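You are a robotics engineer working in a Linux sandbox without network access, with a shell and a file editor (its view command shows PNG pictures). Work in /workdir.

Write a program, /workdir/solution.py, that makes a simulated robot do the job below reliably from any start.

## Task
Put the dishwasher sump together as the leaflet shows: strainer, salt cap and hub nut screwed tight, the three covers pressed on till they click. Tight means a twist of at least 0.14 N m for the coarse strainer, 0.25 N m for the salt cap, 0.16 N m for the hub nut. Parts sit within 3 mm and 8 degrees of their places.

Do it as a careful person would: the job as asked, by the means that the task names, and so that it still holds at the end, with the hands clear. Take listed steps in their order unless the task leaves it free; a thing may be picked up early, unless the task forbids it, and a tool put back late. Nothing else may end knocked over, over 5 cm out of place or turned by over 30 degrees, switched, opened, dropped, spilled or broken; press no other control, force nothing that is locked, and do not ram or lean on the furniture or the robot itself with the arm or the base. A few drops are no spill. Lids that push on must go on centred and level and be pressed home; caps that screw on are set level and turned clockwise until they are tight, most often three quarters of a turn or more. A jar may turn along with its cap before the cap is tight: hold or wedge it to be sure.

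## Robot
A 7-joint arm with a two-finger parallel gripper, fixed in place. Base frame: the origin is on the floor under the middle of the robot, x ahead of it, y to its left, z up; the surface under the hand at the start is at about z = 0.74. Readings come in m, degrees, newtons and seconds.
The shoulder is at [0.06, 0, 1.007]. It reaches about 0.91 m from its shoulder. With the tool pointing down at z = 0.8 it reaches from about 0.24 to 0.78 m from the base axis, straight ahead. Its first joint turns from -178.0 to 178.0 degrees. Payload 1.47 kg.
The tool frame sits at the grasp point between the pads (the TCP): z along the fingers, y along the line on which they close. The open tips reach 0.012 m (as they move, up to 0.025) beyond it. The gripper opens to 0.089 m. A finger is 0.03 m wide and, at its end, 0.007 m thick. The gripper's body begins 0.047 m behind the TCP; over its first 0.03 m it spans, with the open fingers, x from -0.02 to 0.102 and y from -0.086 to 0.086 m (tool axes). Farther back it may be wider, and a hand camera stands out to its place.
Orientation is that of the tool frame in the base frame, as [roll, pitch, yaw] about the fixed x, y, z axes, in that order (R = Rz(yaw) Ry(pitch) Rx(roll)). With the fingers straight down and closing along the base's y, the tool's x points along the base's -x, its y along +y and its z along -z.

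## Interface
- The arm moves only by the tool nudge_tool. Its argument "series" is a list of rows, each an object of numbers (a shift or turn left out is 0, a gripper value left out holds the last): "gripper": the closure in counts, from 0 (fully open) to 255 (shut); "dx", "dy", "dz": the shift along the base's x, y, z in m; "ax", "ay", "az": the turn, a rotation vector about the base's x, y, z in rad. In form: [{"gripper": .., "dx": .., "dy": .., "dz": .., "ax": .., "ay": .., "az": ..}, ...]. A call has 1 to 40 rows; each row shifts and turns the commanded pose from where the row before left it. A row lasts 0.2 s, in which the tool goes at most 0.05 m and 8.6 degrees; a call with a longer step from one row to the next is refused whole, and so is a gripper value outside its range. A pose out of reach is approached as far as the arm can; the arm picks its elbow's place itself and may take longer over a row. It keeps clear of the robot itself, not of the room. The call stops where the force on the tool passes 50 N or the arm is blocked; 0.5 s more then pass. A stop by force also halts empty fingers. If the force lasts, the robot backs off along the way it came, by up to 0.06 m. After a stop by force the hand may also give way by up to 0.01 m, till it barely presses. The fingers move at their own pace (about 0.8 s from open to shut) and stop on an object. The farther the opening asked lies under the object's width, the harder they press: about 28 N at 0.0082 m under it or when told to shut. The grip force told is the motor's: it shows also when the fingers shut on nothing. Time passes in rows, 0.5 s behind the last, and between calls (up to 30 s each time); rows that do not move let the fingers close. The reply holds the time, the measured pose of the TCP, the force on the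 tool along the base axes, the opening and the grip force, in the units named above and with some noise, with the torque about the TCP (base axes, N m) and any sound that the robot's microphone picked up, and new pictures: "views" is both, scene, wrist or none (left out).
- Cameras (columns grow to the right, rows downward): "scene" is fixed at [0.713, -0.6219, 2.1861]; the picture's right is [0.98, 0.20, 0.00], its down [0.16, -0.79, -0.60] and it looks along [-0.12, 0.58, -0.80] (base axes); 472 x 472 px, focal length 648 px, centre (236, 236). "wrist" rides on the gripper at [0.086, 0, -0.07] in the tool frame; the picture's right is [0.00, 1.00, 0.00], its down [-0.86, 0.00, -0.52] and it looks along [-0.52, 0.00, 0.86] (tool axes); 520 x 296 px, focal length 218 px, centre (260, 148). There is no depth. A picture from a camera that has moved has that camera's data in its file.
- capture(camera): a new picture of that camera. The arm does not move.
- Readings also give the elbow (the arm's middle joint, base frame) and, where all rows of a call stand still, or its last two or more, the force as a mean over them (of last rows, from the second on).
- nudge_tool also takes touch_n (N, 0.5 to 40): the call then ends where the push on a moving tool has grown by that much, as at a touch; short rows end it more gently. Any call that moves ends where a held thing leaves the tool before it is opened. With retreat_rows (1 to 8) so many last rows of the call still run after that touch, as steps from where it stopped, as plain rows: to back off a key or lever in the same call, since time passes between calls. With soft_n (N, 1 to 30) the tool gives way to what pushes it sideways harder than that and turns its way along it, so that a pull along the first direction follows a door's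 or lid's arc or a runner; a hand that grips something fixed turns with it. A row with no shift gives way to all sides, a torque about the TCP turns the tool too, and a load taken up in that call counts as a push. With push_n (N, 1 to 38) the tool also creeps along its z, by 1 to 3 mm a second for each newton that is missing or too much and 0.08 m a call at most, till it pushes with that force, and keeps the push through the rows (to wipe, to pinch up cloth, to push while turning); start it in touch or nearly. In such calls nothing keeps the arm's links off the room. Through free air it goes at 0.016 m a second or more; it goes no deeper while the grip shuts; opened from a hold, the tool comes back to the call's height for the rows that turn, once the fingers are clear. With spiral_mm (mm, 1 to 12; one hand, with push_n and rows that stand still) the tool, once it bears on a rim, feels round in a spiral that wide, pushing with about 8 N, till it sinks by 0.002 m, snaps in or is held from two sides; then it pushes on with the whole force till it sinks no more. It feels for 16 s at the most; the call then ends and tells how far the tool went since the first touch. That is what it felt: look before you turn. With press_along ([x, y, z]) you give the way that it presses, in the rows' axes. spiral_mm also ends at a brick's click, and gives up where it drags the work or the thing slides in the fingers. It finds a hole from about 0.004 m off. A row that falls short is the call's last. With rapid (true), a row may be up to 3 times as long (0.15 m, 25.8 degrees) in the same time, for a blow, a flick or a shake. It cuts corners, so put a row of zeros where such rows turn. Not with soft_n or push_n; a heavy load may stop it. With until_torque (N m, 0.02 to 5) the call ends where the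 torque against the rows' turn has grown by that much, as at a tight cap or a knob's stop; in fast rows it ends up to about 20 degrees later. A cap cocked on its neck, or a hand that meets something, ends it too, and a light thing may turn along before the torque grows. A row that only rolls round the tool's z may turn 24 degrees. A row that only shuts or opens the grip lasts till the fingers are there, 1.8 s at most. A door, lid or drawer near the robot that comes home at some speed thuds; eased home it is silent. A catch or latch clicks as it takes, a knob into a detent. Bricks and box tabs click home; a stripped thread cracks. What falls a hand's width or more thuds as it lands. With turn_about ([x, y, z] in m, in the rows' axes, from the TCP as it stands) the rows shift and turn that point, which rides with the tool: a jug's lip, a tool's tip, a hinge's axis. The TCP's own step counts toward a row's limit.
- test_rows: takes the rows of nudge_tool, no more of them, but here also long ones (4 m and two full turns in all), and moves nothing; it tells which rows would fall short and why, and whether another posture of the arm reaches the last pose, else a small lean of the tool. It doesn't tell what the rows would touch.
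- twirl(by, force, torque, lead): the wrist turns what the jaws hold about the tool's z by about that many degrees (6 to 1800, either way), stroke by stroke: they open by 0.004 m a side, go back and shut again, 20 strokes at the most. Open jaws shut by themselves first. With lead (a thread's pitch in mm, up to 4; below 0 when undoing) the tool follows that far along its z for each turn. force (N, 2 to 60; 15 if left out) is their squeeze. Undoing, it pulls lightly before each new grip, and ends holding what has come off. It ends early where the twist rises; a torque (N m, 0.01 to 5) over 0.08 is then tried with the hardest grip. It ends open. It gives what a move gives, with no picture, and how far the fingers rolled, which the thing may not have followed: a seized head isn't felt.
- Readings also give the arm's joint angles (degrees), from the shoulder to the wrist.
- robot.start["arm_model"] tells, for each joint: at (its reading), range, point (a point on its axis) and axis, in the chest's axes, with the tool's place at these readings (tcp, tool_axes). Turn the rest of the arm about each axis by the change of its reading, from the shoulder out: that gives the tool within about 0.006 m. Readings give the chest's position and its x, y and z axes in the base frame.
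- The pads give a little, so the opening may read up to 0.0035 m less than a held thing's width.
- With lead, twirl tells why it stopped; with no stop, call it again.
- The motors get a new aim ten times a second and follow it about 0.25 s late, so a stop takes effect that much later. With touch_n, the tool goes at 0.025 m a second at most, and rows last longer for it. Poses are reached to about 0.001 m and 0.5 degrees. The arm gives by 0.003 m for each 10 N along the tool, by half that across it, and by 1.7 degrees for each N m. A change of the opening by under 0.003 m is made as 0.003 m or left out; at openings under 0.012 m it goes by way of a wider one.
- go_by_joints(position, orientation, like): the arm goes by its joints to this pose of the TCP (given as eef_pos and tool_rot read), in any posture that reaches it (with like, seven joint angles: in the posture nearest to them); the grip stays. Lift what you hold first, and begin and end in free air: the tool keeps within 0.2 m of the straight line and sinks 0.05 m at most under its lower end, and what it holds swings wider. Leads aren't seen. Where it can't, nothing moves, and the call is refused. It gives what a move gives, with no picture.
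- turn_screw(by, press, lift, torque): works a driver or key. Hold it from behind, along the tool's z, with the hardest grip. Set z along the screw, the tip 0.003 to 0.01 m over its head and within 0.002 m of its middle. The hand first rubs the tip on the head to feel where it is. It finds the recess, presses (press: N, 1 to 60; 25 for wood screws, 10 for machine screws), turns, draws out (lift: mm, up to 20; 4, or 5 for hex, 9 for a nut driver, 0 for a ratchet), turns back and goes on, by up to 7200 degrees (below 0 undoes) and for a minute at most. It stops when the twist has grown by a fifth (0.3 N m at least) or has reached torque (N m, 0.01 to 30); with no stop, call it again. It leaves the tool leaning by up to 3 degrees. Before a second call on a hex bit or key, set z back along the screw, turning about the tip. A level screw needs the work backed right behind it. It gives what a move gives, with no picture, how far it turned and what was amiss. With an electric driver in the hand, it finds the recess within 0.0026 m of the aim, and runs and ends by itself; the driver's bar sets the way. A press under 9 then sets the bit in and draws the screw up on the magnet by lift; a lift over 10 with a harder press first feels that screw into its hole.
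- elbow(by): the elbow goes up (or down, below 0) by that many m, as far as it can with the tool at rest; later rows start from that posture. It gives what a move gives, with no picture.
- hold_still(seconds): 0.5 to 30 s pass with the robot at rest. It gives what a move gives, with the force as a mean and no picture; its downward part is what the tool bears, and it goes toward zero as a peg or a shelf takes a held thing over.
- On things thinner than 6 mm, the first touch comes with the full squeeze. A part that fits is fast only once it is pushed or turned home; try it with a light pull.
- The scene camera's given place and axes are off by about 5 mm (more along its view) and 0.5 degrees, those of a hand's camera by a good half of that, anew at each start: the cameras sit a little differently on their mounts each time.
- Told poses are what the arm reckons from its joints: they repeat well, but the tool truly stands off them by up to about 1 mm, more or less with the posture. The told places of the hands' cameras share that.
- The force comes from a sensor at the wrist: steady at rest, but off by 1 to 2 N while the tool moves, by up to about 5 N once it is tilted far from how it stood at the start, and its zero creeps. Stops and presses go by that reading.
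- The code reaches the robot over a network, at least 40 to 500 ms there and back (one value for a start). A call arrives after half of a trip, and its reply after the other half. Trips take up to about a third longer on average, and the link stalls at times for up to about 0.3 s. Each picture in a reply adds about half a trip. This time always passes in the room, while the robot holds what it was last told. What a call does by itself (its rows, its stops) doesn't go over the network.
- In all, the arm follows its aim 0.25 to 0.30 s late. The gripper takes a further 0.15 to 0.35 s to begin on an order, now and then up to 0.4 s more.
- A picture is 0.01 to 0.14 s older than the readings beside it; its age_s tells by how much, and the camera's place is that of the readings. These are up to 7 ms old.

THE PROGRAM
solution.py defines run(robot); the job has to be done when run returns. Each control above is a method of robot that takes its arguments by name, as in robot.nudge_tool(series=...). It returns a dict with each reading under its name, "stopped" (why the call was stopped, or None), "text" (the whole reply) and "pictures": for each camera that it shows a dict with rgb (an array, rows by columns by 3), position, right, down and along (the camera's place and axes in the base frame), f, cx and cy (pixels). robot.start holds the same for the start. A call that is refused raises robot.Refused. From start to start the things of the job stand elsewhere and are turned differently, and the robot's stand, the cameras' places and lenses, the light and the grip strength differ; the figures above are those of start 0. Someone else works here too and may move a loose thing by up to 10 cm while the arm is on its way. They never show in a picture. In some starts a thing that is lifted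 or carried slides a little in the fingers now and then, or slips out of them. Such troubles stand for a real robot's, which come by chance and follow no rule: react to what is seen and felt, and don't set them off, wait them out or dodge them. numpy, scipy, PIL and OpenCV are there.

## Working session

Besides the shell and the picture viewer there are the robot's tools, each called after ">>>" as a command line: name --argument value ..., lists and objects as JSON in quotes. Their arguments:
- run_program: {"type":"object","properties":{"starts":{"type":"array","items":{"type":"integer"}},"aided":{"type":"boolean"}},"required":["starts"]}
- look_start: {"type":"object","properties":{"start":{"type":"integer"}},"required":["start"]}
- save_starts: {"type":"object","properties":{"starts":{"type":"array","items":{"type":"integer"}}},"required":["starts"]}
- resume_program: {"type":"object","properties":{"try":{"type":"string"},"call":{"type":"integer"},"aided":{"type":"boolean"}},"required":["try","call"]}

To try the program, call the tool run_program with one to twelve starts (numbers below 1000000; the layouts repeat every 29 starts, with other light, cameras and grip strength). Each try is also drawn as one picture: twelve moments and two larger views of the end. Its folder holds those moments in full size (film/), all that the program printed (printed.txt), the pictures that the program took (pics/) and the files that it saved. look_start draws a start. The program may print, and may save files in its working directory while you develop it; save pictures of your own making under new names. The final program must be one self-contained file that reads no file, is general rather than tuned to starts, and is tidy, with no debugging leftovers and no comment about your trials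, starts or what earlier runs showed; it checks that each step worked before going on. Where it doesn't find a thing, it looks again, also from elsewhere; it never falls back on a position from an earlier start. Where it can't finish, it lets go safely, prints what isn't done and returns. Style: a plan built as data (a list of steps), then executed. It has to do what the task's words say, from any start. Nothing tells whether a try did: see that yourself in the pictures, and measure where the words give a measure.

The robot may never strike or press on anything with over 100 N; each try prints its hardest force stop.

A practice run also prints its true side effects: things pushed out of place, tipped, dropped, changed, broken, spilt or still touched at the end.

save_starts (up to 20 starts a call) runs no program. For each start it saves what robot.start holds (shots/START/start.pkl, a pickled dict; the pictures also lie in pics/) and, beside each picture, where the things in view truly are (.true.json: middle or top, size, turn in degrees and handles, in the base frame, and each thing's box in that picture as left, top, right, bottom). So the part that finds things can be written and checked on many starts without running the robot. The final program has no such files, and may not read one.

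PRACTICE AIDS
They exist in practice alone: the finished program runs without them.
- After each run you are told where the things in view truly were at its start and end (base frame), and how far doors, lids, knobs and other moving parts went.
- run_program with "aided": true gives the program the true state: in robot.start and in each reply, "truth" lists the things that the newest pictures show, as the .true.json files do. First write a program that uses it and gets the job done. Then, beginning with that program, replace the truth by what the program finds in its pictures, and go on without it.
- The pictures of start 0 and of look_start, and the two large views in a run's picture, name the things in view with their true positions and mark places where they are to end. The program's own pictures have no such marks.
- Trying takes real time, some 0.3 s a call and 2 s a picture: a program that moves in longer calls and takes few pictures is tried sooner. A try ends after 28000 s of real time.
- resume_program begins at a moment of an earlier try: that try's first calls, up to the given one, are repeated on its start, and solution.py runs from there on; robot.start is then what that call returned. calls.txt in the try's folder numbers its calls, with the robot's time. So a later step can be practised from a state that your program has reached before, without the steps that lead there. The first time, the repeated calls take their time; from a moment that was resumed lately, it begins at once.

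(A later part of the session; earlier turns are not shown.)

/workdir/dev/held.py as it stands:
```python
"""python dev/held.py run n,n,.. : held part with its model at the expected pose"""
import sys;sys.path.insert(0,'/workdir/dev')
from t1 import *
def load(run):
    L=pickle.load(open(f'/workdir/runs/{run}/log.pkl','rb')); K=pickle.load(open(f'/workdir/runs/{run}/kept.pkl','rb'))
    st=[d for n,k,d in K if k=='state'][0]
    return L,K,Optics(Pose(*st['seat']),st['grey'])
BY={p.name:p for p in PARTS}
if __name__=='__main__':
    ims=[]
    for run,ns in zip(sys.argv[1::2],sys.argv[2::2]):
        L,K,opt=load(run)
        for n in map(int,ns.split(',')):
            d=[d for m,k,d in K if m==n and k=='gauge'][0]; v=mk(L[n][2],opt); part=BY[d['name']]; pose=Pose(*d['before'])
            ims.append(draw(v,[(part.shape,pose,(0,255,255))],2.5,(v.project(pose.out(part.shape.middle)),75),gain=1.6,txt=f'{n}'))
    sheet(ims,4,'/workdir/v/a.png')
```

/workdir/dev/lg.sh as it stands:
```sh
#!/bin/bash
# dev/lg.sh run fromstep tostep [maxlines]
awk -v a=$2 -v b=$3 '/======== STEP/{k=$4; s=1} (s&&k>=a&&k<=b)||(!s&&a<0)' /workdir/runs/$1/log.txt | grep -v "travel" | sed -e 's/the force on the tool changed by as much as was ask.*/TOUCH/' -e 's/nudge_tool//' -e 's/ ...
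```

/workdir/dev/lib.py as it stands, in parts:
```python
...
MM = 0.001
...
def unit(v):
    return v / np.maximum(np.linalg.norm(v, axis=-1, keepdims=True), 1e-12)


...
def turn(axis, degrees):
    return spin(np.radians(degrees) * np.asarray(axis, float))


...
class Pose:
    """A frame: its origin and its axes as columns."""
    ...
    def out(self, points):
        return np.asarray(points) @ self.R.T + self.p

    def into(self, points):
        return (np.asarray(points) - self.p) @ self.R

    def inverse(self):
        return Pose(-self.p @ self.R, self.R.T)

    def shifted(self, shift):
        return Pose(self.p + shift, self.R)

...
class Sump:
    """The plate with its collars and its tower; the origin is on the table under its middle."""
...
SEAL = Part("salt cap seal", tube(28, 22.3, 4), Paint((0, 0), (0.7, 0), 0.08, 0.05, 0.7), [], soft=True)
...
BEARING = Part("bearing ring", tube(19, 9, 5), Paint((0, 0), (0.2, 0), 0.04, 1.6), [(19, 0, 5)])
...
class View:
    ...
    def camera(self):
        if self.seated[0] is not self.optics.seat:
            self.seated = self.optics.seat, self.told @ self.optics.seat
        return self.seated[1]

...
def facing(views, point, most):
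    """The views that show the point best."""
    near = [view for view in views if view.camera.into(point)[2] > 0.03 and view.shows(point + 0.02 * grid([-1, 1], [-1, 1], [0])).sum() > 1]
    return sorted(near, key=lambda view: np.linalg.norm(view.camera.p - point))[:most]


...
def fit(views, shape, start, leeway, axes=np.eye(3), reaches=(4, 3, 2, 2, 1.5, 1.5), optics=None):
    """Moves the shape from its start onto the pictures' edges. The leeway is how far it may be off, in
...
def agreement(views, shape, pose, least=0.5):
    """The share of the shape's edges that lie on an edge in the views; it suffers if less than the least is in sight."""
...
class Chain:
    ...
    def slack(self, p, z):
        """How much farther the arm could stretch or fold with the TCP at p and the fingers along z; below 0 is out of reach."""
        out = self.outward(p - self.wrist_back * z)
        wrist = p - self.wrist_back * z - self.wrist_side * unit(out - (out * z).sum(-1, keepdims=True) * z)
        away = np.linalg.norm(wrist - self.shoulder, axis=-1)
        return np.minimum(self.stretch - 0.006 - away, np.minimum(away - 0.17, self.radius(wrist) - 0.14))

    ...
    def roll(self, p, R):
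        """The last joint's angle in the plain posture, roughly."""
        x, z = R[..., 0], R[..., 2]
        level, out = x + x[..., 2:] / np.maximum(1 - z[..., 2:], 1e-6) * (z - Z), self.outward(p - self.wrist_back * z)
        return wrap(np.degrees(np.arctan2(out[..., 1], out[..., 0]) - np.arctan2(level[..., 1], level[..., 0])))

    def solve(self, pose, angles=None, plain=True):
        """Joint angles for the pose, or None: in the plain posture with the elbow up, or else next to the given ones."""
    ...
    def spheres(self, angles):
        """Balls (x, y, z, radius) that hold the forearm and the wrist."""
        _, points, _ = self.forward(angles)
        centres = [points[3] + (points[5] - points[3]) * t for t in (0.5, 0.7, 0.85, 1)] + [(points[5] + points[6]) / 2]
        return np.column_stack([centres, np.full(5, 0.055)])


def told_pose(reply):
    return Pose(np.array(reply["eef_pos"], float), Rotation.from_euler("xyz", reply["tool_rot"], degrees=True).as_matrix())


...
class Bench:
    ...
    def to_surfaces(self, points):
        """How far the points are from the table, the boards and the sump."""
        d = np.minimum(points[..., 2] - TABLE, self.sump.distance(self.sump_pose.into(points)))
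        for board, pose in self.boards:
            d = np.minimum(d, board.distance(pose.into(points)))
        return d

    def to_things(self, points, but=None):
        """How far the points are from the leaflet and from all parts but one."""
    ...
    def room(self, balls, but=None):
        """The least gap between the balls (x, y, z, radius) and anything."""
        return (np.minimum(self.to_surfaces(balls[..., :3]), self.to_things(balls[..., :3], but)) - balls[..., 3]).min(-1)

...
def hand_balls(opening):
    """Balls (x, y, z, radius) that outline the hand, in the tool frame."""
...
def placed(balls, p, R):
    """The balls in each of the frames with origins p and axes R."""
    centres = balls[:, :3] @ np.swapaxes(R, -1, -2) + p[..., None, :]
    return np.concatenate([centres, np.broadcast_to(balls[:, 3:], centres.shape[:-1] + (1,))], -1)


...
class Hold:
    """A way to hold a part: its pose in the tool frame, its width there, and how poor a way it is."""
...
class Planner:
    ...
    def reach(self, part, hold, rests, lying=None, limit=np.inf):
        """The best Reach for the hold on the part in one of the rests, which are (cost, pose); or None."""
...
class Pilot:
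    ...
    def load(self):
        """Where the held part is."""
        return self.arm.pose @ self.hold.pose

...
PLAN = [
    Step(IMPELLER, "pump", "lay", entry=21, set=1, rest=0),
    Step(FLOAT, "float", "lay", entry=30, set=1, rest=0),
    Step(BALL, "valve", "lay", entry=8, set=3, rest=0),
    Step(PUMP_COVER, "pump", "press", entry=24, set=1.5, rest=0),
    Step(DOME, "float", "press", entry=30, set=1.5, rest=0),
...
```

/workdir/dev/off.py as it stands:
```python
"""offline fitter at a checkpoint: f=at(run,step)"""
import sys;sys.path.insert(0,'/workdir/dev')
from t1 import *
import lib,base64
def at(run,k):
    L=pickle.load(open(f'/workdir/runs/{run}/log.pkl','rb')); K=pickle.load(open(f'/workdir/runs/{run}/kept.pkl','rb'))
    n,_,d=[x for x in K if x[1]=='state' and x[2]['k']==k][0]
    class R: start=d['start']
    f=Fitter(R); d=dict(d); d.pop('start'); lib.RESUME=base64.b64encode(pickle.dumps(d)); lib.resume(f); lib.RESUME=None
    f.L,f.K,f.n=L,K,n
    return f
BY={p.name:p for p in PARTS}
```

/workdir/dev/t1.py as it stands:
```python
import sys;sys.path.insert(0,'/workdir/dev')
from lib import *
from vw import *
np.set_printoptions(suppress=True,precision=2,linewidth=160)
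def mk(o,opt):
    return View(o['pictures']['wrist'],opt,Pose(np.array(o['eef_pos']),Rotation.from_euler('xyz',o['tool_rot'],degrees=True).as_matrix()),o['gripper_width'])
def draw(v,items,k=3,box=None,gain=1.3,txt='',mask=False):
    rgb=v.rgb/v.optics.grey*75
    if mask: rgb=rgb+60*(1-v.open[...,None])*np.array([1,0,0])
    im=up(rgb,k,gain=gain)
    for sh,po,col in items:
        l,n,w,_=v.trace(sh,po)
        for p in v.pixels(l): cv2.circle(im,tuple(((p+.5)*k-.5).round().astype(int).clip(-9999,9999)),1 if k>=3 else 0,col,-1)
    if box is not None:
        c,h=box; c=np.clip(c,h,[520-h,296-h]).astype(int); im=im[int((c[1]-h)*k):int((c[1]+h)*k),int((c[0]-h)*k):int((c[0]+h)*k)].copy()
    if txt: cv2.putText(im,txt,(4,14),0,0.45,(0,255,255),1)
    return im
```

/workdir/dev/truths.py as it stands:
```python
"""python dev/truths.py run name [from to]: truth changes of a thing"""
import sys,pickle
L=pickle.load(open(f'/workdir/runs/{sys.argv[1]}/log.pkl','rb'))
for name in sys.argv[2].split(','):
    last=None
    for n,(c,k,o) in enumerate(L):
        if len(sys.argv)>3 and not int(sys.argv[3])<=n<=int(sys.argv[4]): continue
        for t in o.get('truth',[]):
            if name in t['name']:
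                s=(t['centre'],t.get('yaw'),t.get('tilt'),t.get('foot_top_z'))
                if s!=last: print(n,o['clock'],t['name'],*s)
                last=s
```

```bash
cd /workdir && for r in 37 41 51; do echo == $r; dev/lg.sh 032_start$r 6 6 70 | grep -v "board\|close look\|push" | cut -c1-130 | sed -n '3,20p'; done
```

```text
== 37
[174] seen salt cap seal 0.77 [646.3 143.4 760.6] 18.00
[174] plan salt cap seal pitch 18.00 [0. 22.3 29.1] 0 1.52 23.50
[178] {'touch_n': 4} -> [628.3 157.8 789.7] F [-0.7, 0.3, 0.9] Tz 0.01 w 23.20 0.00 [] row 10: TOUCH
[180] gripped [0.2 -0.3 -0.1] 9.70 9.50 28.50 [-0.5 -0.1 0.3]
[180] gauge salt cap seal 0.61 [0.1 -0.1 0.3] [-1.2 -0.9 -0.] 
[181] lifted True [-0.1 0. -0.2]
[184] gauge salt cap seal 0.59 [0.4 0. 0.5] [-1.5 0.3 0.] 0.59 [0.9 -0.1 -0.3] [-0. 0.3 -0.3] 
[184] sump now 0.63 [0.5 0.4 0.] -0.09
[186] slipped on 19.26 [-0.6 0.1 -0.1] 9.70
[192] {'touch_n': 4} -> [580.2 286. 814.9] F [-0.9, 0.2, 0.1] Tz 0.00 w 46.00 0.90 [] row 12: TOUCH
[201] sump now 0.66 [-0.3 -0. -0.] 0.04
[201] ON SEAT salt cap seal 0.61 0.59 [-0.8 0.5 8.7] 20.70
[205] ON SEAT salt cap seal 0.69 0.69 [-0.8 0.6 7.8] 17.44
[205] SETBACK salt cap seal it is not home
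[208] plan salt cap seal pitch 0.00 [0. -23.3 25.6] 0 1.53 23.50
[212] {'touch_n': 4} -> [587.3 274.3 816.] F [-2.73, 0.1, 2.21] Tz 0.01 w 23.60 0.70 [] row 11: TOUCH
[214] gripped [0.5 4.8 -1.3] 12.70 9.50 27.30 [-3.6 3.1 -1.]
[214] SETBACK salt cap seal the fingers did not close on it
== 41
[143] seen salt cap seal 0.70 [614.6 142.8 761.1] 0.00
[143] plan salt cap seal pitch 45.00 [0. -11.2 45.6] 0.00 5.22 24.00
[154] seen salt cap seal 0.69 [611.2 155.1 760.6] 18.00
[154] plan salt cap seal pitch 18.00 [0. -22.3 29.1] 0 1.55 23.50
[158] {'touch_n': 4} -> [605.4 133.3 790.5] F [-0.2, -0.2, 1.3] Tz 0.01 w 23.20 0.10 [] row 10: TOUCH
[160] gripped [-0.3 0.2 0.9] 9.60 9.50 27.90 [-0.1 -0.1 1.]
[160] gauge salt cap seal 0.51 [-0.2 0. -0.2] [3. 0.2 -0.] 
[161] lifted True [0.2 -0.2 0.3]
[164] gauge salt cap seal 0.56 [0.4 -0.2 0.5] [1.9 -0.4 0.] 0.54 [1.9 0. -0.6] [0. 3.8 -0.4] 
[164] sump now 0.65 [-0.9 -0. -0.] 0.02
[166] {'touch_n': 8} -> [568.6 230.7 822.8] F [-0.9, 1.6, 0.2] Tz 0.03 w 9.60 28.00 [] row 25: TOUCH
[166] slipped on 13.66 [-0.9 1.6 0.2] 9.60
[172] {'touch_n': 4} -> [563.2 252.2 815.9] F [-0.4, -1.5, 0.1] Tz -0.02 w 45.60 0.60 [] row 12: TOUCH
[180] sump now 0.69 [-0.2 -0.1 -0.] 0.02
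[180] ON SEAT salt cap seal 0.62 0.59 [0.3 -0.9 2.3] 13.77
[184] ON SEAT salt cap seal 0.68 0.68 [0.1 0.4 -2.] 7.05
[184] SETBACK salt cap seal it is not home
[191] seen salt cap seal 0.52 [563.9 251.8 778.] 0.00
== 51
[146] seen salt cap seal 0.75 [609.9 203.8 759.9] 9.80
[146] plan salt cap seal pitch 45.00 [0. -11.2 45.6] 0.00 0.65 24.00
[157] seen salt cap seal 0.82 [616.4 211.8 760.6] 18.00
[157] plan salt cap seal pitch 18.00 [0. -22.3 29.1] 0 1.65 23.50
[161] {'touch_n': 4} -> [606.4 192.1 790.3] F [-2.21, 0.15, 5.16] Tz 0.00 w 23.20 0.10 [] row 11: TOUCH
[163] gripped [0.3 1.2 0.8] 10.10 9.50 27.70 [0. 0.3 -0.5]
[163] gauge salt cap seal 0.63 [0. -0.4 -0.6] [6. -1.3 0.] 
[164] lifted True [-0.2 -0.1 -0.2]
[167] gauge salt cap seal 0.61 [-0.1 0.2 0.1] [0. -0.5 0.] 0.60 [-0.4 0.1 0.4] [0. -0.7 0.3] 
[167] sump now 0.68 [-1.1 0.7 -0.] 0.17
[169] slipped on 18.96 [-0.2 0.4 -0.3] 10.10
[175] {'touch_n': 4} -> [549.7 311.8 816.5] F [-0.1, 0.6, -0.6] Tz 0.01 w 45.60 0.00 [] row 11: TOUCH
[184] sump now 0.77 [0.6 -0.9 0.] -0.36
[184] ON SEAT salt cap seal 0.54 0.54 [0.7 -0.7 1.7] 21.76
[188] ON SEAT salt cap seal 0.56 0.50 [0. -0.2 7.6] 10.59
[188] SETBACK salt cap seal it is not home
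[195] seen salt cap seal 0.55 [549.5 311.3 778.] 0.00
[199] seen salt cap seal 0.73 [552.6 308.8 788.2] 22.71
```

```bash
cd /workdir && cat > dev/slipon.py <<'EOF'
"""true ring centre against the true seat, in (near, side) axes, around the slip_on call"""
import sys,pickle; sys.path.insert(0,'/workdir/dev')
from lib import *
np.set_printoptions(suppress=True,precision=1,linewidth=200)
for run in sys.argv[1:]:
    L=pickle.load(open(f'/workdir/runs/{run}/log.pkl','rb')); K=pickle.load(open(f'/workdir/runs/{run}/kept.pkl','rb'))
    T=lambda n,name='salt cap seal':next((t for t in L[n][2].get('truth',[]) if t['name']==name),None)
    for n,k,d in K:
        if k=='over' and 'seal' in d['name']:
            seat=d['seat']; tool=told_pose(L[n][2]); near=unit((tool.out([0,0,.025])-d['load'][0])*[1,1,0]); side=np.cross(Z,near)
            fin=next((T(m) for m in range(len(L)-1,0,-1) if T(m)),None)
            f=lambda t:f"({(t['centre']-seat)@near*1000:.1f},{(t['centre']-seat)@side*1000:.1f},z{t['centre'][2]*1000-780:.0f},t{t['tilt']})" if t else '-'
            print(run[4:],n,*[f(T(m)) for m in (n,n+1,n+2,n+7)],'end',f(fin),'stop' if L[n+1][2]['stopped'] else '')
EOF
python dev/slipon.py $(ls runs | grep "03[012]_")
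```

```text
start30 51 (-0.3,1.6,z20,t4) (2.7,1.3,z20,t4) (-0.3,1.6,z0,t0) (-0.3,1.6,z0,t0) end (-0.3,1.6,z0,t0) 
start30 22 (-0.1,1.6,z21,t3) (3.0,2.3,z24,t2) (-0.1,1.6,z0,t0) (-0.1,1.6,z0,t0) end (-0.1,1.6,z0,t0) 
start30 165 (0.1,1.7,z20,t3) (0.1,1.7,z17,t18) (1.2,2.6,z0,t0) (1.2,2.6,z0,t0) end (2.0,0.5,z0,t0) stop
start36 177 (0.2,1.0,z24,t7) (3.3,0.4,z24,t7) (0.2,1.0,z0,t0) (0.2,1.0,z0,t0) end (0.3,3.3,z0,t0) 
start37 185 (1.2,0.6,z21,t3) (4.0,0.7,z20,t3) (4.0,0.7,z10,t22) (4.0,0.7,z10,t22) end (3.2,2.8,z11,t20) 
start41 165 (0.6,-0.1,z20,t3) (0.3,-1.1,z15,t16) (0.6,-0.1,z8,t17) (1.6,-0.4,z0,t0) end (1.3,-1.4,z0,t0) stop
start46 191 (1.8,1.6,z20,t2) (4.0,1.6,z20,t2) (2.3,0.2,z8,t17) (3.6,0.7,z13,t9) end (0.9,-0.2,z0,t0) 
start51 168 (0.7,-0.7,z21,t3) (2.9,-0.8,z20,t3) (2.0,-0.3,z10,t22) (3.9,1.0,z11,t24) end (0.7,-0.7,z0,t0) 
start51 209 (1.1,1.4,z20,t2) (3.3,0.9,z20,t2) (1.1,1.4,z8,t16) (1.1,1.4,z7,t15) end (0.5,0.6,z0,t0) 
start53 172 (1.4,-0.0,z20,t3) (0.2,-0.8,z18,t13) (0.1,-1.8,z0,t0) (0.1,-1.8,z0,t0) end (0.1,-1.8,z0,t0) stop
```

```bash
cd /workdir && cat > /tmp/a.py <<'EOF'
import sys;sys.path.insert(0,'/workdir/dev')
from held import *
import os
for run in [r for r in sorted(os.listdir('runs')) if r[:3] in('032',)]:
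    L,K,opt=load(run); out=[]
    T=lambda n,name='salt cap seal':next((t for t in L[n][2].get('truth',[]) if t['name']==name),None)
    ov=[n for n,k,d in K if k=='over' and 'seal' in d['name']]; end=[n for n,k,d in K if k=='state' and d['k']==7]
    if not ov: continue
    for n in range(ov[0]+2,min(end[0]+1 if end else len(L),ov[0]+50)):
        o=L[n][2]; t=T(n)
        if 'wrist' not in o.get('pictures',{}) or not t or o['grasp_force']>10: continue
        sp=Pose(*[d for m,k,d in K if k=='sump' and m<=n][-1]['after']); seat=sp@Pose(Sump().seat('salt'))
        v=mk(o,opt)
        if not facing([v],seat.p,1) or np.linalg.norm(seat.into(t['centre'])[:2])>.007 or t['centre'][2]>.797: continue
        sh=SEAL.shape; lw=(1.5,1.5,0.3,1.5,1.5,0)
        flat=agreement([v],sh,fit([v],sh,seat,lw))
        hs=[]
        for yaw in range(0,360,20):
            R=turn(Z,yaw)@turn(X,21); hs.append(agreement([v],sh,fit([v],sh,Pose(seat.p+Z*8.5*MM-1.5*MM*unit(-R[:,2]*[1,1,0]),R),lw)))
        out.append(f"t{t['tilt']} d{np.linalg.norm(v.camera.p-seat.p)*100:.0f} {flat:.2f}/{max(hs):.2f}")
    print(run[4:],' | '.join(out))
EOF
python /tmp/a.py
```

```text
start30 t0 d19 0.65/0.60 | t0 d15 0.64/0.55 | t0 d17 0.66/0.58 | t0 d21 0.73/0.64 | t0 d21 0.73/0.61
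start36 t0 d19 0.70/0.61 | t0 d15 0.62/0.56 | t0 d17 0.67/0.59 | t0 d21 0.73/0.67 | t0 d21 0.69/0.68
start37 t22 d20 0.47/0.68 | t22 d16 0.43/0.59 | t21 d18 0.49/0.60 | t21 d22 0.54/0.77 | t21 d22 0.47/0.63 | t21 d26 0.53/0.70 | t21 d16 0.46/0.67 | t17 d18 0.44/0.61 | t17 d16 0.45/0.54 | t17 d18 0.44/0.60 | t17 d17 0.48/0.51
start41 t17 d19 0.48/0.55 | t17 d16 0.44/0.52 | t0 d18 0.64/0.59 | t0 d22 0.71/0.64 | t0 d22 0.75/0.64 | t0 d26 0.78/0.65 | t0 d28 0.80/0.63 | t0 d28 0.82/0.61 | t0 d27 0.80/0.64 | t0 d28 0.84/0.65 | t0 d28 0.77/0.63 | t0 d28 0.85/0.64 | t0 d28 0.80/0.63 | t0 d28 0.85/0.63 | t0 d32 0.85/0.72 | t0 d37 0.87/0.77 | t0 d16 0.57/0.55
start46 t17 d20 0.49/0.73 | t17 d15 0.45/0.51 | t0 d18 0.64/0.57 | t0 d22 0.70/0.63 | t0 d22 0.73/0.64
start51 t22 d20 0.60/0.77 | t22 d15 0.52/0.64 | t23 d18 0.42/0.68 | t23 d21 0.46/0.70 | t23 d21 0.53/0.73 | t23 d26 0.55/0.84 | t23 d27 0.51/0.76 | t23 d27 0.61/0.83 | t23 d27 0.49/0.76 | t23 d27 0.62/0.83 | t23 d16 0.48/0.66 | t16 d19 0.64/0.78 | t16 d15 0.49/0.52
start53 t0 d19 0.61/0.59 | t0 d15 0.60/0.58 | t0 d17 0.65/0.59
```

```bash
cd /workdir && dev/lg.sh 032_start30 12 12 18 | cut -c1-150; python dev/truths.py 032_start30 "thrust washer" 2>&1| tail -8; dev/lg.sh 032_start41 9 10 60 | grep -v "board\|sump now" | cut -c1-160 | head -42;  python dev/truths.py 032_start41 "bearing ring" 300 330 2>&1| head -8
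```

```text
[270] ======== STEP 12 thrust washer clock 695.70
[270] plan thrust washer pitch 15.00 [3.6 0. 23.6] 1.21 0.67 44.00
[273] close look thrust washer 0.78 [0.4 1. 0.] 0.00 0.00
[276] {} -> [828.1 17.8 789.1] F [-0.94, 0.98, 2.05] Tz -0.01 w 0.00 20.40 [] row 3: the held thing left the tool; the commanded pose is 
[276] gripped [-2.6 0.8 5.7] 0.00 30.00 20.40 [-0.9 1. 2.]
[276] SETBACK thrust washer the fingers did not close on it
[279] plan thrust washer pitch 22.50 [-4.6 0. 23.6] 1.55 0.86 44.00
[282] close look thrust washer 0.18 [1.2 0.3 -2.1] 19.73 0.00
[287] board 0.38 0.60 [-2.9 -0.5 -0.] 0.51
[287] seen thrust washer 0.58 [833.5 -3.4 756.9] 12.78
[287] plan thrust washer pitch 37.50 [-12.9 0. 23.4] 4.70 2.67 44.00
[289] close look thrust washer 0.79 [0.2 0.6 -1.5] 9.27 12.78
[292] {} -> [829.2 -15.9 780.6] F [-0.33, 0.53, 0.02] Tz -0.06 w 0.00 15.10 [] row 3: the held thing left the tool; the commanded pose is 
[292] gripped [-0.4 1.2 0.5] 0.00 30.00 15.10 [-0.3 0.5 0.]
[292] SETBACK thrust washer the fingers did not close on it
[300] board 0.56 0.59 [-0.4 -0.2 -0.] 0.01
[300] seen thrust washer 0.80 [842.5 -10.4 752.] 0.00
[304] board 0.56 0.59 [-0.5 -0.3 -0.] 0.06
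0 0.0 thrust washer [0.839, 0.016, 0.762] -48.0 0 [0.761, 0.764]
148 326.3 thrust washer [0.839, 0.018, 0.762] -48.0 0 [0.761, 0.764]
276 717.6 thrust washer [0.835, 0.001, 0.764] -94.0 17 [0.757, 0.771]
277 719.5 thrust washer [0.836, -0.004, 0.759] -92.0 22 [0.751, 0.766]
292 768.2 thrust washer [0.845, -0.01, 0.753] -87.0 0 [0.752, 0.755]
[246] ======== STEP 9 coarse strainer clock 596.10
[246] plan coarse strainer pitch 127.50 [11.1 0. 11.2] 5.37 0.69 55.00
[249] close look coarse strainer 0.83 [1. 0.6 -0.7] 179.82 178.39
[252] gripped [-0.3 0.5 -0.1] 40.30 41.00 27.40 [-0.9 0.8 1.4]
[252] gauge coarse strainer 0.75 [-0.6 -1.1 0.3] [-0. -0.9 -2.2] 
[253] lifted True [0.1 0.1 -0.4]
[257] {'touch_n': 4} -> [252.9 478.9 788.1] F [0.3, 0.8, 0.3] Tz -0.08 w 40.00 26.70 [] row 16: TOUCH
[265] seen coarse strainer 0.52 [249.8 483.7 769.5] 81.30
[265] plan coarse strainer pitch 22.50 [22.8 0. 67.2] 1.75 1.37 47.40
[267] close look coarse strainer 0.66 [-1.6 1.2 1.1] 82.43 81.30
[270] gripped [-0.3 -0.1 0.3] 31.60 33.40 28.00 [0.5 0.1 1.2]
[270] gauge coarse strainer 0.49 [0.1 -2.1 0.2] [0. -0.8 -6.7] 
[271] lifted True [0.2 -0. -0.4]
[274] gauge coarse strainer 0.54 [-0.4 0.2 2.8] [-0. -1.3 2.8] 0.74 [-3.6 1.1 5.3] [0.3 -3.2 7.] 
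[276] {'touch_n': 4} -> [422.1 394.7 890.8] F [1.3, 0.8, 0.0] Tz -0.03 w 31.30 27.90 [] row 5: TOUCH
[276] down coarse strainer 38.71 [0.7 0.4] [1.3 0.8 0.]
[277] {'push_n': 8, 'spiral_mm': 3} -> [423.8 396.4 858.7] F [1.6, 0.96, 5.41] Tz -0.01 w 31.30 28.00 ['the tool went since the first touch: [0.0013, 0.0012, -0
[278] {'touch_n': 4} -> [423.8 396.4 858.7] F [0.9, 0.8, 0.3] Tz -0.02 w 31.30 27.80 [] row 3: TOUCH
[278] down coarse strainer 6.57 [2.4 4.3] [0.9 0.8 0.3]
[278] SETBACK coarse strainer it does not go onto its seat
[282] gauge coarse strainer 0.55 [-0.3 -0.5 0.4] [-0. -0.2 0.2] 0.72 [-3.1 0.4 2.6] [-0. -1.7 3.1] 
[284] {'touch_n': 4} -> [421.7 394.7 891.2] F [1.0, 0.7, 0.3] Tz -0.03 w 31.30 27.70 [] row 5: TOUCH
[284] down coarse strainer 38.87 [0.1 -0.2] [1. 0.7 0.3]
[285] {'push_n': 8, 'spiral_mm': 3} -> [422.2 395.2 858.5] F [1.83, 1.56, 6.38] Tz -0.05 w 31.30 27.90 ['the tool went since the first touch: [0.0, -0.0001, -0.
[286] {'touch_n': 4} -> [422.2 395.2 858.5] F [1.4, 0.4, 0.5] Tz -0.05 w 31.30 27.40 [] row 3: TOUCH
[286] down coarse strainer 6.08 [2.3 2.6] [1.4 0.4 0.5]
[289] SETBACK coarse strainer it cannot be taken from above
[292] plan coarse strainer pitch 0.00 [0. 0. 69.5] 0.53 0.00 47.40
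[294] close look coarse strainer 0.67 [-0.5 0.4 -0.9] 3.19 2.04
[297] gripped [-0.3 -1. 0.8] 31.60 33.40 27.70 [1.2 -0.5 1.1]
[297] gauge coarse strainer 0.52 [-0.3 -0.4 -0.1] [-0. -0.1 -0.] 
[298] lifted True [-0. -0.2 -0.5]
[301] gauge coarse strainer 0.63 [-1.1 -0.4 -0.5] [-0. -1.5 -0.2] 0.71 [-2.1 -0.2 0.4] [-0. -1.8 -2.6] 
[303] {'touch_n': 4} -> [419.8 391.5 853.1] F [0.5, 0.2, 0.6] Tz -0.01 w 31.60 28.70 [] row 21: TOUCH
[303] down coarse strainer 5.19 [-0. 0.2] [0.5 0.2 0.6]
[304] twirl {'by': 720, 'force': 20, 'torque': 0.27, 'lead': 4} -> [420.3 391.5 849.2] F [0.76, 0.31, 0.33] Tz -0.01 w 46.50 0.00 ['fingers rolled: 342.0', 'str
[304] twirled 1.30 [0.8 0.3 0.3]
[307] ON SEAT coarse strainer 0.69 0.69 [1. 1.6 0.5] 2.47
[307] ======== STEP 10 bearing ring clock 800.70
[307] plan bearing ring pitch 0.00 [0. 0. 18.6] 0.00 0.14 52.00
[309] close look bearing ring 0.13 [0.3 1.2 0.1] 0.00 0.00
[314] seen bearing ring 0.70 [660.3 97.5 757.7] 15.68
300 750.0 bearing ring [0.66, 0.099, 0.762] -65.0 26 [0.751, 0.774]
319 827.0 bearing ring [0.659, 0.099, 0.763] -64.0 27 [0.75, 0.775]
320 829.1 bearing ring [0.659, 0.099, 0.778] -64.0 27 [0.766, 0.79]
321 831.5 bearing ring [0.659, 0.099, 0.921] -54.0 28 [0.908, 0.935]
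322 834.0 bearing ring [0.55, 0.385, 0.922] 50.0 8 [0.916, 0.928]
323 835.3 bearing ring [0.55, 0.385, 0.903] 51.0 8 [0.897, 0.908]
324 838.2 bearing ring [0.55, 0.385, 0.923] 51.0 8 [0.917, 0.929]
325 840.8 bearing ring [0.55, 0.385, 0.942] 51.0 8 [0.936, 0.948]
```

```bash
cd /workdir && cat dev/slides.py; dev/lg.sh 032_start41 10 10 14 | tail -n 10| cut -c1-170; python - <<'EOF'
import pickle,numpy as np
L=pickle.load(open('/workdir/runs/032_start30/log.pkl','rb'))
for n in (274,275,276):
    o=L[n][2]; print(n,len(L[n][1]['series']),o['eef_pos'],o['tool_rot'],o['joint angles'],o['stopped'],o['gripper_width'],o.get('mean force'))
print(L[275][2]['text'][:900])
EOF
```

```text
"""python dev/slides.py run..: true pose of held parts in the tool frame, where it changes"""
import sys,pickle; sys.path.insert(0,'/workdir/dev')
from lib import *
np.set_printoptions(suppress=True,precision=0,linewidth=200)
names=[p.name for p in PARTS]
for run in sys.argv[1:]:
    L=pickle.load(open(f'/workdir/runs/{run}/log.pkl','rb')); ref=None; n_held=0
    for n,(c,k,o) in enumerate(L):
        if 'eef_pos' not in o: continue
        tool=told_pose(o); held=o['grasp_force']>15 and o['gripper_width']>0.005
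        near=[(np.linalg.norm(tool.into(np.array(t['centre']))-[0,0,0.02]),t) for t in o.get('truth',[]) if t['name'] in names]
        if 'left the tool' in (o['stopped'] or '') and ref and 'seal' not in ref[0]: print(run,n,'LEFT',ref[0],'since',ref[3],c,'z',round(tool.p[2]*1000),[(t['centre'],t['tilt']) for _,t in near if t['name']==ref[0]])
        if not held or not near: ref=None; continue
        d,t=min(near,key=lambda x:x[0])
        if d>0.04: continue
        q=tool.into(np.array(t['centre']))*1000
        if ref is None or ref[0]!=t['name']: ref=(t['name'],q,t['tilt']-0,n,tool); n_held+=1; continue
        if np.linalg.norm(q-ref[1])>2.2 and abs(o['contact_force'][2])<2:
            print(run,n,t['name'],'since',ref[3],c,'moved',q-ref[1],'tilt',ref[2],'->',t['tilt'],'tool turned',round(angle_between(tool.axis,ref[4].axis)),'z',round(tool.p[2]*1000)); ref=(t['name'],q,t['tilt'],n,tool)
    print(run,'holds',n_held)
[314] seen bearing ring 0.70 [660.3 97.5 757.7] 15.68
[314] plan bearing ring pitch 7.50 [-3.7 0. 22.6] 0.48 0.89 52.00
[316] close look bearing ring 0.64 [0. -0.6 2.] 18.74 15.68
[319] gripped [0. -0.5 0.4] 37.50 38.00 28.20 [0.8 0.1 0.2]
[319] gauge bearing ring 0.58 [-0.3 0.1 -0.] [-0. 0.6 0.2] 
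[320] lifted True [-0.2 0.2 0.]
[323] gauge bearing ring 0.43 [0. -0.2 0.6] [0. 0.1 -0.4] 0.73 [2.7 -0.3 -4.2] [0.1 8.8 -1.6] SLID
[323] sump now 0.69 [-0.3 -0.9 -0.] 0.13
[323] SETBACK bearing ring there is no place to put it down
[324] SETBACK bearing ring there is no place to put it down
274 3 [0.8193, 0.0152, 0.8121] [179.8, -15.0, 7.8] [-0.3, 60.0, 2.0, 55.4, 0.0, 49.6, -7.3] None 0.0435 [-0.18, 0.28, -0.35]
275 10 [0.8274, 0.0163, 0.7834] [179.8, -15.0, 7.8] [-0.1, 65.4, 2.0, 50.3, -0.1, 49.3, -7.3] None 0.0435 [-0.24, 0.38, -0.46]
276 3 [0.8281, 0.0178, 0.7891] [179.9, -15.3, 7.9] [-0.1, 64.8, 2.0, 50.5, 0.0, 49.4, -7.3] stopped in row 3: the held thing left the tool; the commanded pose is now the measured one 0.0 [-0.94, 0.98, 2.05]
clock: 715.5
eef_pos: [0.8274, 0.0163, 0.7834]
tool_rot: [179.8, -15.0, 7.8]
contact_force: [-0.2, 0.5, -0.6]
mean force: [-0.24, 0.38, -0.46]
ft_torque: [-0.08, -0.05, -0.01]
gripper_width: 0.0435
grasp_force: 0.0
joint angles: [-0.1, 65.4, 2.0, 50.3, -0.1, 49.3, -7.3]
elbow: [0.348, 0.0009, 1.081]
joints allow a turn about the tool's z of: [200.0, -180.0]
chest position: [0.0001, 0.0002, 1.0067]
chest axes: [[1.0, 0.0, 0.0], [0.0, 1.0, 0.0], [0.0, 0.0, 1.0]]
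stops so far: 1, the hardest at 50 N
```

```bash
cd /workdir && cat > /tmp/a.py <<'EOF'
import sys;sys.path.insert(0,'/workdir/dev')
from off import *
f=at('032_start41',10); d=[d for n,k,d in f.K if n==323 and k=='gauge'][0]; tool=told_pose(f.L[323][2])
hold=Hold(tool.inverse()@Pose(*d['other']),0.038); print(hold.pose.p*1000,hold.pitch,hold.pose.axis); f.bench.poses.pop(BEARING)
rests=f.rests(PLAN[10]); print(f.planner.reach(BEARING,hold,rests))
r=rests[0][1]; t=r@hold.pose.inverse(); b=placed(hand_balls(0.038),t.p,t.R); print((f.bench.to_surfaces(b[:,:3])-b[:,3]).min()*1000, (f.bench.to_things(b[:,:3],BEARING)-b[:,3]).min()*1000)
print(b[np.argsort(f.bench.to_surfaces(b[:,:3])-b[:,3])[:2]]*1000-[*r.p*1000,0])
EOF
python /tmp/a.py; python dev/slides.py $(ls runs | grep "^0\(27\|32\)_") | grep -v holds | cut -c1-170 | head -40
```

```text
[-1.24 -0.14 18.82] 16.931160991892483 [-0.29  0.01 -0.96]
None
3.348449943587184 44.65422034263611
[[-11.36 -15.    -5.55   0.  ]
 [ 12.14  14.86  -5.24   0.  ]]
027_start36 80 pump cover since 77 go_by_joints moved [-1. -1.  4.] tilt 0 -> 0 tool turned 0 z 880
027_start36 211 salt cap seal since 208 go_by_joints moved [ 0.  1. -3.] tilt 13 -> 5 tool turned 11 z 880
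027_start41 47 flood float since 44 go_by_joints moved [ 0. -1. -4.] tilt 0 -> 0 tool turned 0 z 940
027_start41 113 flood float since 105 nudge_tool moved [ 0. -0. -2.] tilt 0 -> 0 tool turned 1 z 810
027_start41 279 coarse strainer since 275 go_by_joints moved [ 2.  1. -0.] tilt 180 -> 83 tool turned 75 z 940
027_start41 296 LEFT coarse strainer since 294 nudge_tool z 925 [([0.223, 0.456, 0.779], 105)]
027_start46 100 float dome since 97 go_by_joints moved [ 1. -1.  7.] tilt 2 -> 0 tool turned 1 z 940
027_start51 47 flood float since 44 go_by_joints moved [ 0. -0. -3.] tilt 0 -> 1 tool turned 1 z 940
027_start51 89 pump impeller since 81 nudge_tool moved [-0. -0. -3.] tilt 0 -> 0 tool turned 1 z 808
027_start63 88 pump impeller since 82 nudge_tool moved [-1.  0. -2.] tilt 0 -> 0 tool turned 1 z 808
032_start30 87 pump impeller since 79 nudge_tool moved [-1. -0. -3.] tilt 0 -> 0 tool turned 1 z 807
032_start36 131 valve cap since 128 go_by_joints moved [-0. -0. -3.] tilt 0 -> 0 tool turned 0 z 880
032_start36 135 valve ball since 134 nudge_tool moved [ 0. -0. -6.] tilt 6 -> 6 tool turned 0 z 807
032_start36 295 LEFT spray arm since 292 go_by_joints z 955 [([0.463, 0.321, 0.787], 0)]
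032_start37 104 pump impeller since 103 nudge_tool moved [ 1. -1. -4.] tilt 0 -> 0 tool turned 1 z 810
032_start41 255 coarse strainer since 252 go_by_joints moved [ 3. -0.  1.] tilt 180 -> 86 tool turned 78 z 985
032_start41 273 coarse strainer since 270 go_by_joints moved [-2.  1.  3.] tilt 83 -> 4 tool turned 72 z 925
032_start46 88 pump impeller since 81 nudge_tool moved [ 0. -0. -3.] tilt 0 -> 0 tool turned 1 z 808
032_start46 98 float dome since 96 nudge_tool moved [ 0. -0.  6.] tilt 1 -> 1 tool turned 0 z 940
032_start46 117 float dome since 98 nudge_tool moved [-2.  0. -2.] tilt 1 -> 9 tool turned 2 z 826
032_start51 101 float dome since 98 go_by_joints moved [ 1. -0.  5.] tilt 0 -> 0 tool turned 0 z 955
032_start51 235 LEFT mesh filter since 233 nudge_tool z 895 [([0.241, 0.798, 0.759], 0)]
```

```bash
cd /workdir && cat >> /tmp/a.py <<'EOF'
ch=f.arm.chain
for c,r in rests[:48:6]:
    t=r@hold.pose.inverse(); a=ch.solve(t); print(ch.slack(t.p,t.axis),ch.roll(t.p,t.R),a, a is not None and [ch.solve(n,a,plain=False) is not None for n in (t@Pose(-.07*Z),t.shifted(.06*Z))], a is not None and f.bench.room(ch.spheres(a),BEARING))
print(np.abs(hold.pose.R@hold.pose.R.T-np.eye(3)).max())
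EOF
python /tmp/a.py | tail -9
```

```text
0.1055694920137209 -96.50360524825929 [ 44.31  33.1   -0.66  90.79 -20.11  54.91 -86.54] [True, True] 0.21717709118234602
0.12547530007894603 -112.03790870451576 [  43.22   29.95   -0.37   96.82  -20.59   47.65 -100.65] [True, True] 0.2144692961513432
0.14273537480420284 -128.10098859726205 [  41.5    27.46    0.23  101.8   -19.54   40.96 -116.36] [True, True] 0.21162918874228115
0.15606374176255855 -144.64929663809392 [  39.18   25.69    1.29  105.59  -16.42   35.32 -134.19] [True, True] 0.20888571386408455
0.16445705444348924 -161.57416666606775 [  28.42   25.16   11.57  107.75  -17.36   32.22 -150.  ] [False, False] 0.20707707015424792
0.167285606104071 -178.70522829457389 None False False
0.16433785615560687 164.1660173856984 None False False
0.1558320020623688 147.24762520771367 [ 36.87  25.76  -1.31 105.43  16.69  35.58 136.5 ] [True, True] 0.20902050169430803
1.4432899320127035e-15
```

```bash
cd /workdir && cat >> /tmp/a.py <<'EOF'
print('----')
for c,r in rests[60:100:8]:
    t=r@hold.pose.inverse(); a=ch.solve(t)
    for op in (0.038,0.052):
      for back in (0,.015,.04):
        b=placed(hand_balls(op)-[0,0,back,0],t.p,t.R); d=f.bench.to_surfaces(b[:,:3])-np.where(b[:,3]>0,b[:,3]+4*MM,0); print(f'{d.min()*1000:.1f}',end=' ')
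    print(hand_balls(op)[d.argmin()]*1000,ch.roll(t.p,t.R),a is not None and [ch.solve(n,a,plain=False) is not None for n in (t@Pose(-.07*Z),t.shifted(.06*Z))])
EOF
python /tmp/a.py | sed -n '/----/,$p'
```

```text
----
3.3 10.2 13.8 10.5 15.9 21.0 [-15.    26.    22.31   0.  ] 99.13391583384697 [True, True]
4.0 11.0 14.6 11.3 18.0 21.9 [-7.5  26.   22.31  0.  ] 84.12884643346581 [True, True]
3.5 11.0 14.0 10.8 18.0 21.3 [-7.5  26.   22.31  0.  ] 62.48166674691697 [True, True]
3.3 10.2 13.8 10.5 15.9 21.0 [-15.    26.    22.31   0.  ] 41.64920673247485 [True, True]
4.0 11.0 14.6 11.3 18.0 21.9 [-7.5  26.   22.31  0.  ] 28.079063777903542 [False, True]
```

```bash
cd /workdir && cat > dev/gauges.py <<'EOF'
"""carried gauges: merit and true error of the kept and the other pose"""
import sys;sys.path.insert(0,'/workdir/dev')
from held import *
import re
rows=[]
for run in sys.argv[1:]:
    try: L,K,opt=load(run)
    except Exception: continue
    for n,k,d in K:
        if k!='gauge' or np.allclose(d['after'][0],d['other'][0]): continue
        part=BY[d['name']]; t=next((t for t in L[n][2].get('truth',[]) if t['name']==d['name']),None)
        if not t or L[n][2]['gripper_width']<.004: continue
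        v=mk(L[n][2],opt); P=[Pose(*d[a]) for a in ('after','other')]
        e=[(q.out(part.shape.middle)-t['centre'])*1000 for q in P]; a=[agreement([v],part.shape,q) for q in P]
        rows.append((a[1]-a[0],run[1:],n,d['name'][-8:],*a,*[x for q in e for x in (np.hypot(*q[:2]),q[2])],P[0].tilt,P[1].tilt,t['tilt']))
rows.sort(reverse=True); print(len(rows))
for r in rows[:34]: print('%.2f %s %d %s a %.2f %.2f | kept xy %.1f z %.1f | other xy %.1f z %.1f | tilt %.0f %.0f true %s'%r)
print('rest with kept xy>2:'); [print('%.2f %s %d %s a %.2f %.2f | kept xy %.1f z %.1f | other xy %.1f z %.1f | tilt %.0f %.0f true %s'%r) for r in rows[34:] if r[6]>2.5]
EOF
python dev/gauges.py $(ls runs | grep "^0\(27\|32\)_")
```

```text
169
0.60 27_start36 81 mp cover a 0.28 0.88 | kept xy 0.6 z 4.4 | other xy 0.8 z 0.1 | tilt 0 0 true 0
0.45 27_start41 48 od float a 0.12 0.57 | kept xy 0.7 z -4.8 | other xy 1.9 z -2.1 | tilt 0 0 true 0
0.39 27_start46 101 oat dome a 0.29 0.68 | kept xy 2.1 z 7.2 | other xy 2.4 z -5.2 | tilt 0 1 true 0
0.39 32_start46 100 oat dome a 0.31 0.70 | kept xy 1.3 z 5.9 | other xy 2.4 z -5.4 | tilt 0 0 true 1
0.34 32_start51 102 oat dome a 0.43 0.78 | kept xy 1.0 z 4.9 | other xy 1.4 z -4.3 | tilt 0 0 true 0
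0.30 32_start37 124 oat dome a 0.43 0.74 | kept xy 0.9 z 0.0 | other xy 2.1 z -4.9 | tilt 0 0 true 0
0.30 32_start41 323 ing ring a 0.43 0.73 | kept xy 1.6 z -2.8 | other xy 2.0 z 1.5 | tilt 0 9 true 8
0.27 27_start51 101 oat dome a 0.45 0.72 | kept xy 0.8 z -0.6 | other xy 2.1 z -5.7 | tilt 0 0 true 0
0.24 27_start47 100 oat dome a 0.52 0.76 | kept xy 1.9 z -1.0 | other xy 3.9 z -5.4 | tilt 0 2 true 1
0.23 27_start62 97 oat dome a 0.53 0.76 | kept xy 0.4 z 0.1 | other xy 4.6 z -5.3 | tilt 0 0 true 0
0.22 27_start47 50 od float a 0.47 0.69 | kept xy 0.8 z 1.0 | other xy 2.8 z -1.6 | tilt 1 1 true 1
0.20 32_start41 274 strainer a 0.54 0.74 | kept xy 2.4 z 1.9 | other xy 0.8 z 0.7 | tilt 1 3 true 4
0.19 32_start47 50 od float a 0.54 0.74 | kept xy 1.4 z 0.5 | other xy 2.9 z -1.3 | tilt 0 1 true 1
0.17 32_start41 282 strainer a 0.55 0.72 | kept xy 2.2 z 2.1 | other xy 0.6 z 0.9 | tilt 0 2 true 2
0.17 32_start53 206 salt cap a 0.67 0.84 | kept xy 1.6 z 0.3 | other xy 1.5 z -1.0 | tilt 1 1 true 1
0.17 32_start37 70 od float a 0.58 0.75 | kept xy 1.4 z 0.1 | other xy 4.0 z -1.7 | tilt 1 3 true 1
0.16 32_start36 250 strainer a 0.60 0.77 | kept xy 2.0 z 1.7 | other xy 1.0 z 0.1 | tilt 1 0 true 1
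0.15 32_start47 100 oat dome a 0.64 0.79 | kept xy 1.0 z -0.3 | other xy 2.9 z -4.4 | tilt 0 1 true 1
0.15 32_start36 41 impeller a 0.59 0.74 | kept xy 0.5 z -1.3 | other xy 3.8 z -5.5 | tilt 0 2 true 0
0.15 27_start53 34 impeller a 0.63 0.78 | kept xy 0.4 z -0.4 | other xy 4.9 z -5.4 | tilt 1 1 true 0
0.15 27_start36 34 impeller a 0.57 0.71 | kept xy 0.9 z -1.8 | other xy 3.6 z -4.7 | tilt 0 0 true 0
0.14 32_start53 191 h filter a 0.57 0.71 | kept xy 1.4 z -0.3 | other xy 1.4 z -2.7 | tilt 1 4 true 0
0.14 27_start51 34 impeller a 0.65 0.79 | kept xy 0.4 z -0.5 | other xy 3.9 z -5.6 | tilt 0 1 true 0
0.14 32_start41 63 lve ball a 0.49 0.63 | kept xy 0.8 z -0.5 | other xy 9.8 z -18.2 | tilt 0 5 true 2
0.13 32_start37 34 impeller a 0.62 0.75 | kept xy 0.1 z -0.7 | other xy 3.8 z 3.8 | tilt 0 1 true 0
0.13 32_start36 86 mp cover a 0.76 0.90 | kept xy 0.8 z -0.3 | other xy 1.0 z 0.5 | tilt 0 0 true 0
0.13 27_start37 34 impeller a 0.59 0.72 | kept xy 0.7 z -0.7 | other xy 3.8 z 4.3 | tilt 0 1 true 0
0.12 32_start41 48 od float a 0.56 0.69 | kept xy 1.1 z 0.9 | other xy 6.1 z 4.2 | tilt 0 35 true 0
0.12 27_start63 34 impeller a 0.62 0.75 | kept xy 1.0 z 0.0 | other xy 5.8 z -5.4 | tilt 0 0 true 1
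0.12 32_start46 50 od float a 0.59 0.71 | kept xy 1.1 z -0.4 | other xy 1.9 z -2.1 | tilt 1 2 true 1
0.12 27_start62 34 impeller a 0.66 0.78 | kept xy 1.3 z 0.5 | other xy 6.3 z -4.7 | tilt 0 1 true 0
0.11 32_start36 132 alve cap a 0.60 0.71 | kept xy 1.5 z -0.8 | other xy 1.3 z 0.2 | tilt 0 0 true 0
0.11 27_start41 34 impeller a 0.63 0.74 | kept xy 1.0 z 0.1 | other xy 5.8 z -6.0 | tilt 0 0 true 0
0.11 27_start46 50 od float a 0.60 0.71 | kept xy 1.2 z -0.8 | other xy 2.0 z -2.4 | tilt 1 2 true 1
rest with kept xy>2:
0.10 32_start46 282 pray arm a 0.59 0.68 | kept xy 3.7 z -0.8 | other xy 4.5 z -8.6 | tilt 1 4 true 1
0.04 32_start47 34 impeller a 0.63 0.67 | kept xy 2.6 z -1.0 | other xy 2.9 z -2.3 | tilt 0 4 true 0
0.03 32_start30 34 impeller a 0.58 0.61 | kept xy 2.5 z -0.0 | other xy 4.7 z -5.0 | tilt 0 11 true 1
0.02 32_start30 233 strainer a 0.73 0.75 | kept xy 3.0 z -0.7 | other xy 3.3 z -1.3 | tilt 1 1 true 0
0.01 27_start46 104 oat dome a 0.73 0.74 | kept xy 2.6 z -5.7 | other xy 2.3 z -5.5 | tilt 0 0 true 1
0.00 27_start51 104 oat dome a 0.75 0.75 | kept xy 2.8 z -5.0 | other xy 2.7 z -4.9 | tilt 0 0 true 0
```

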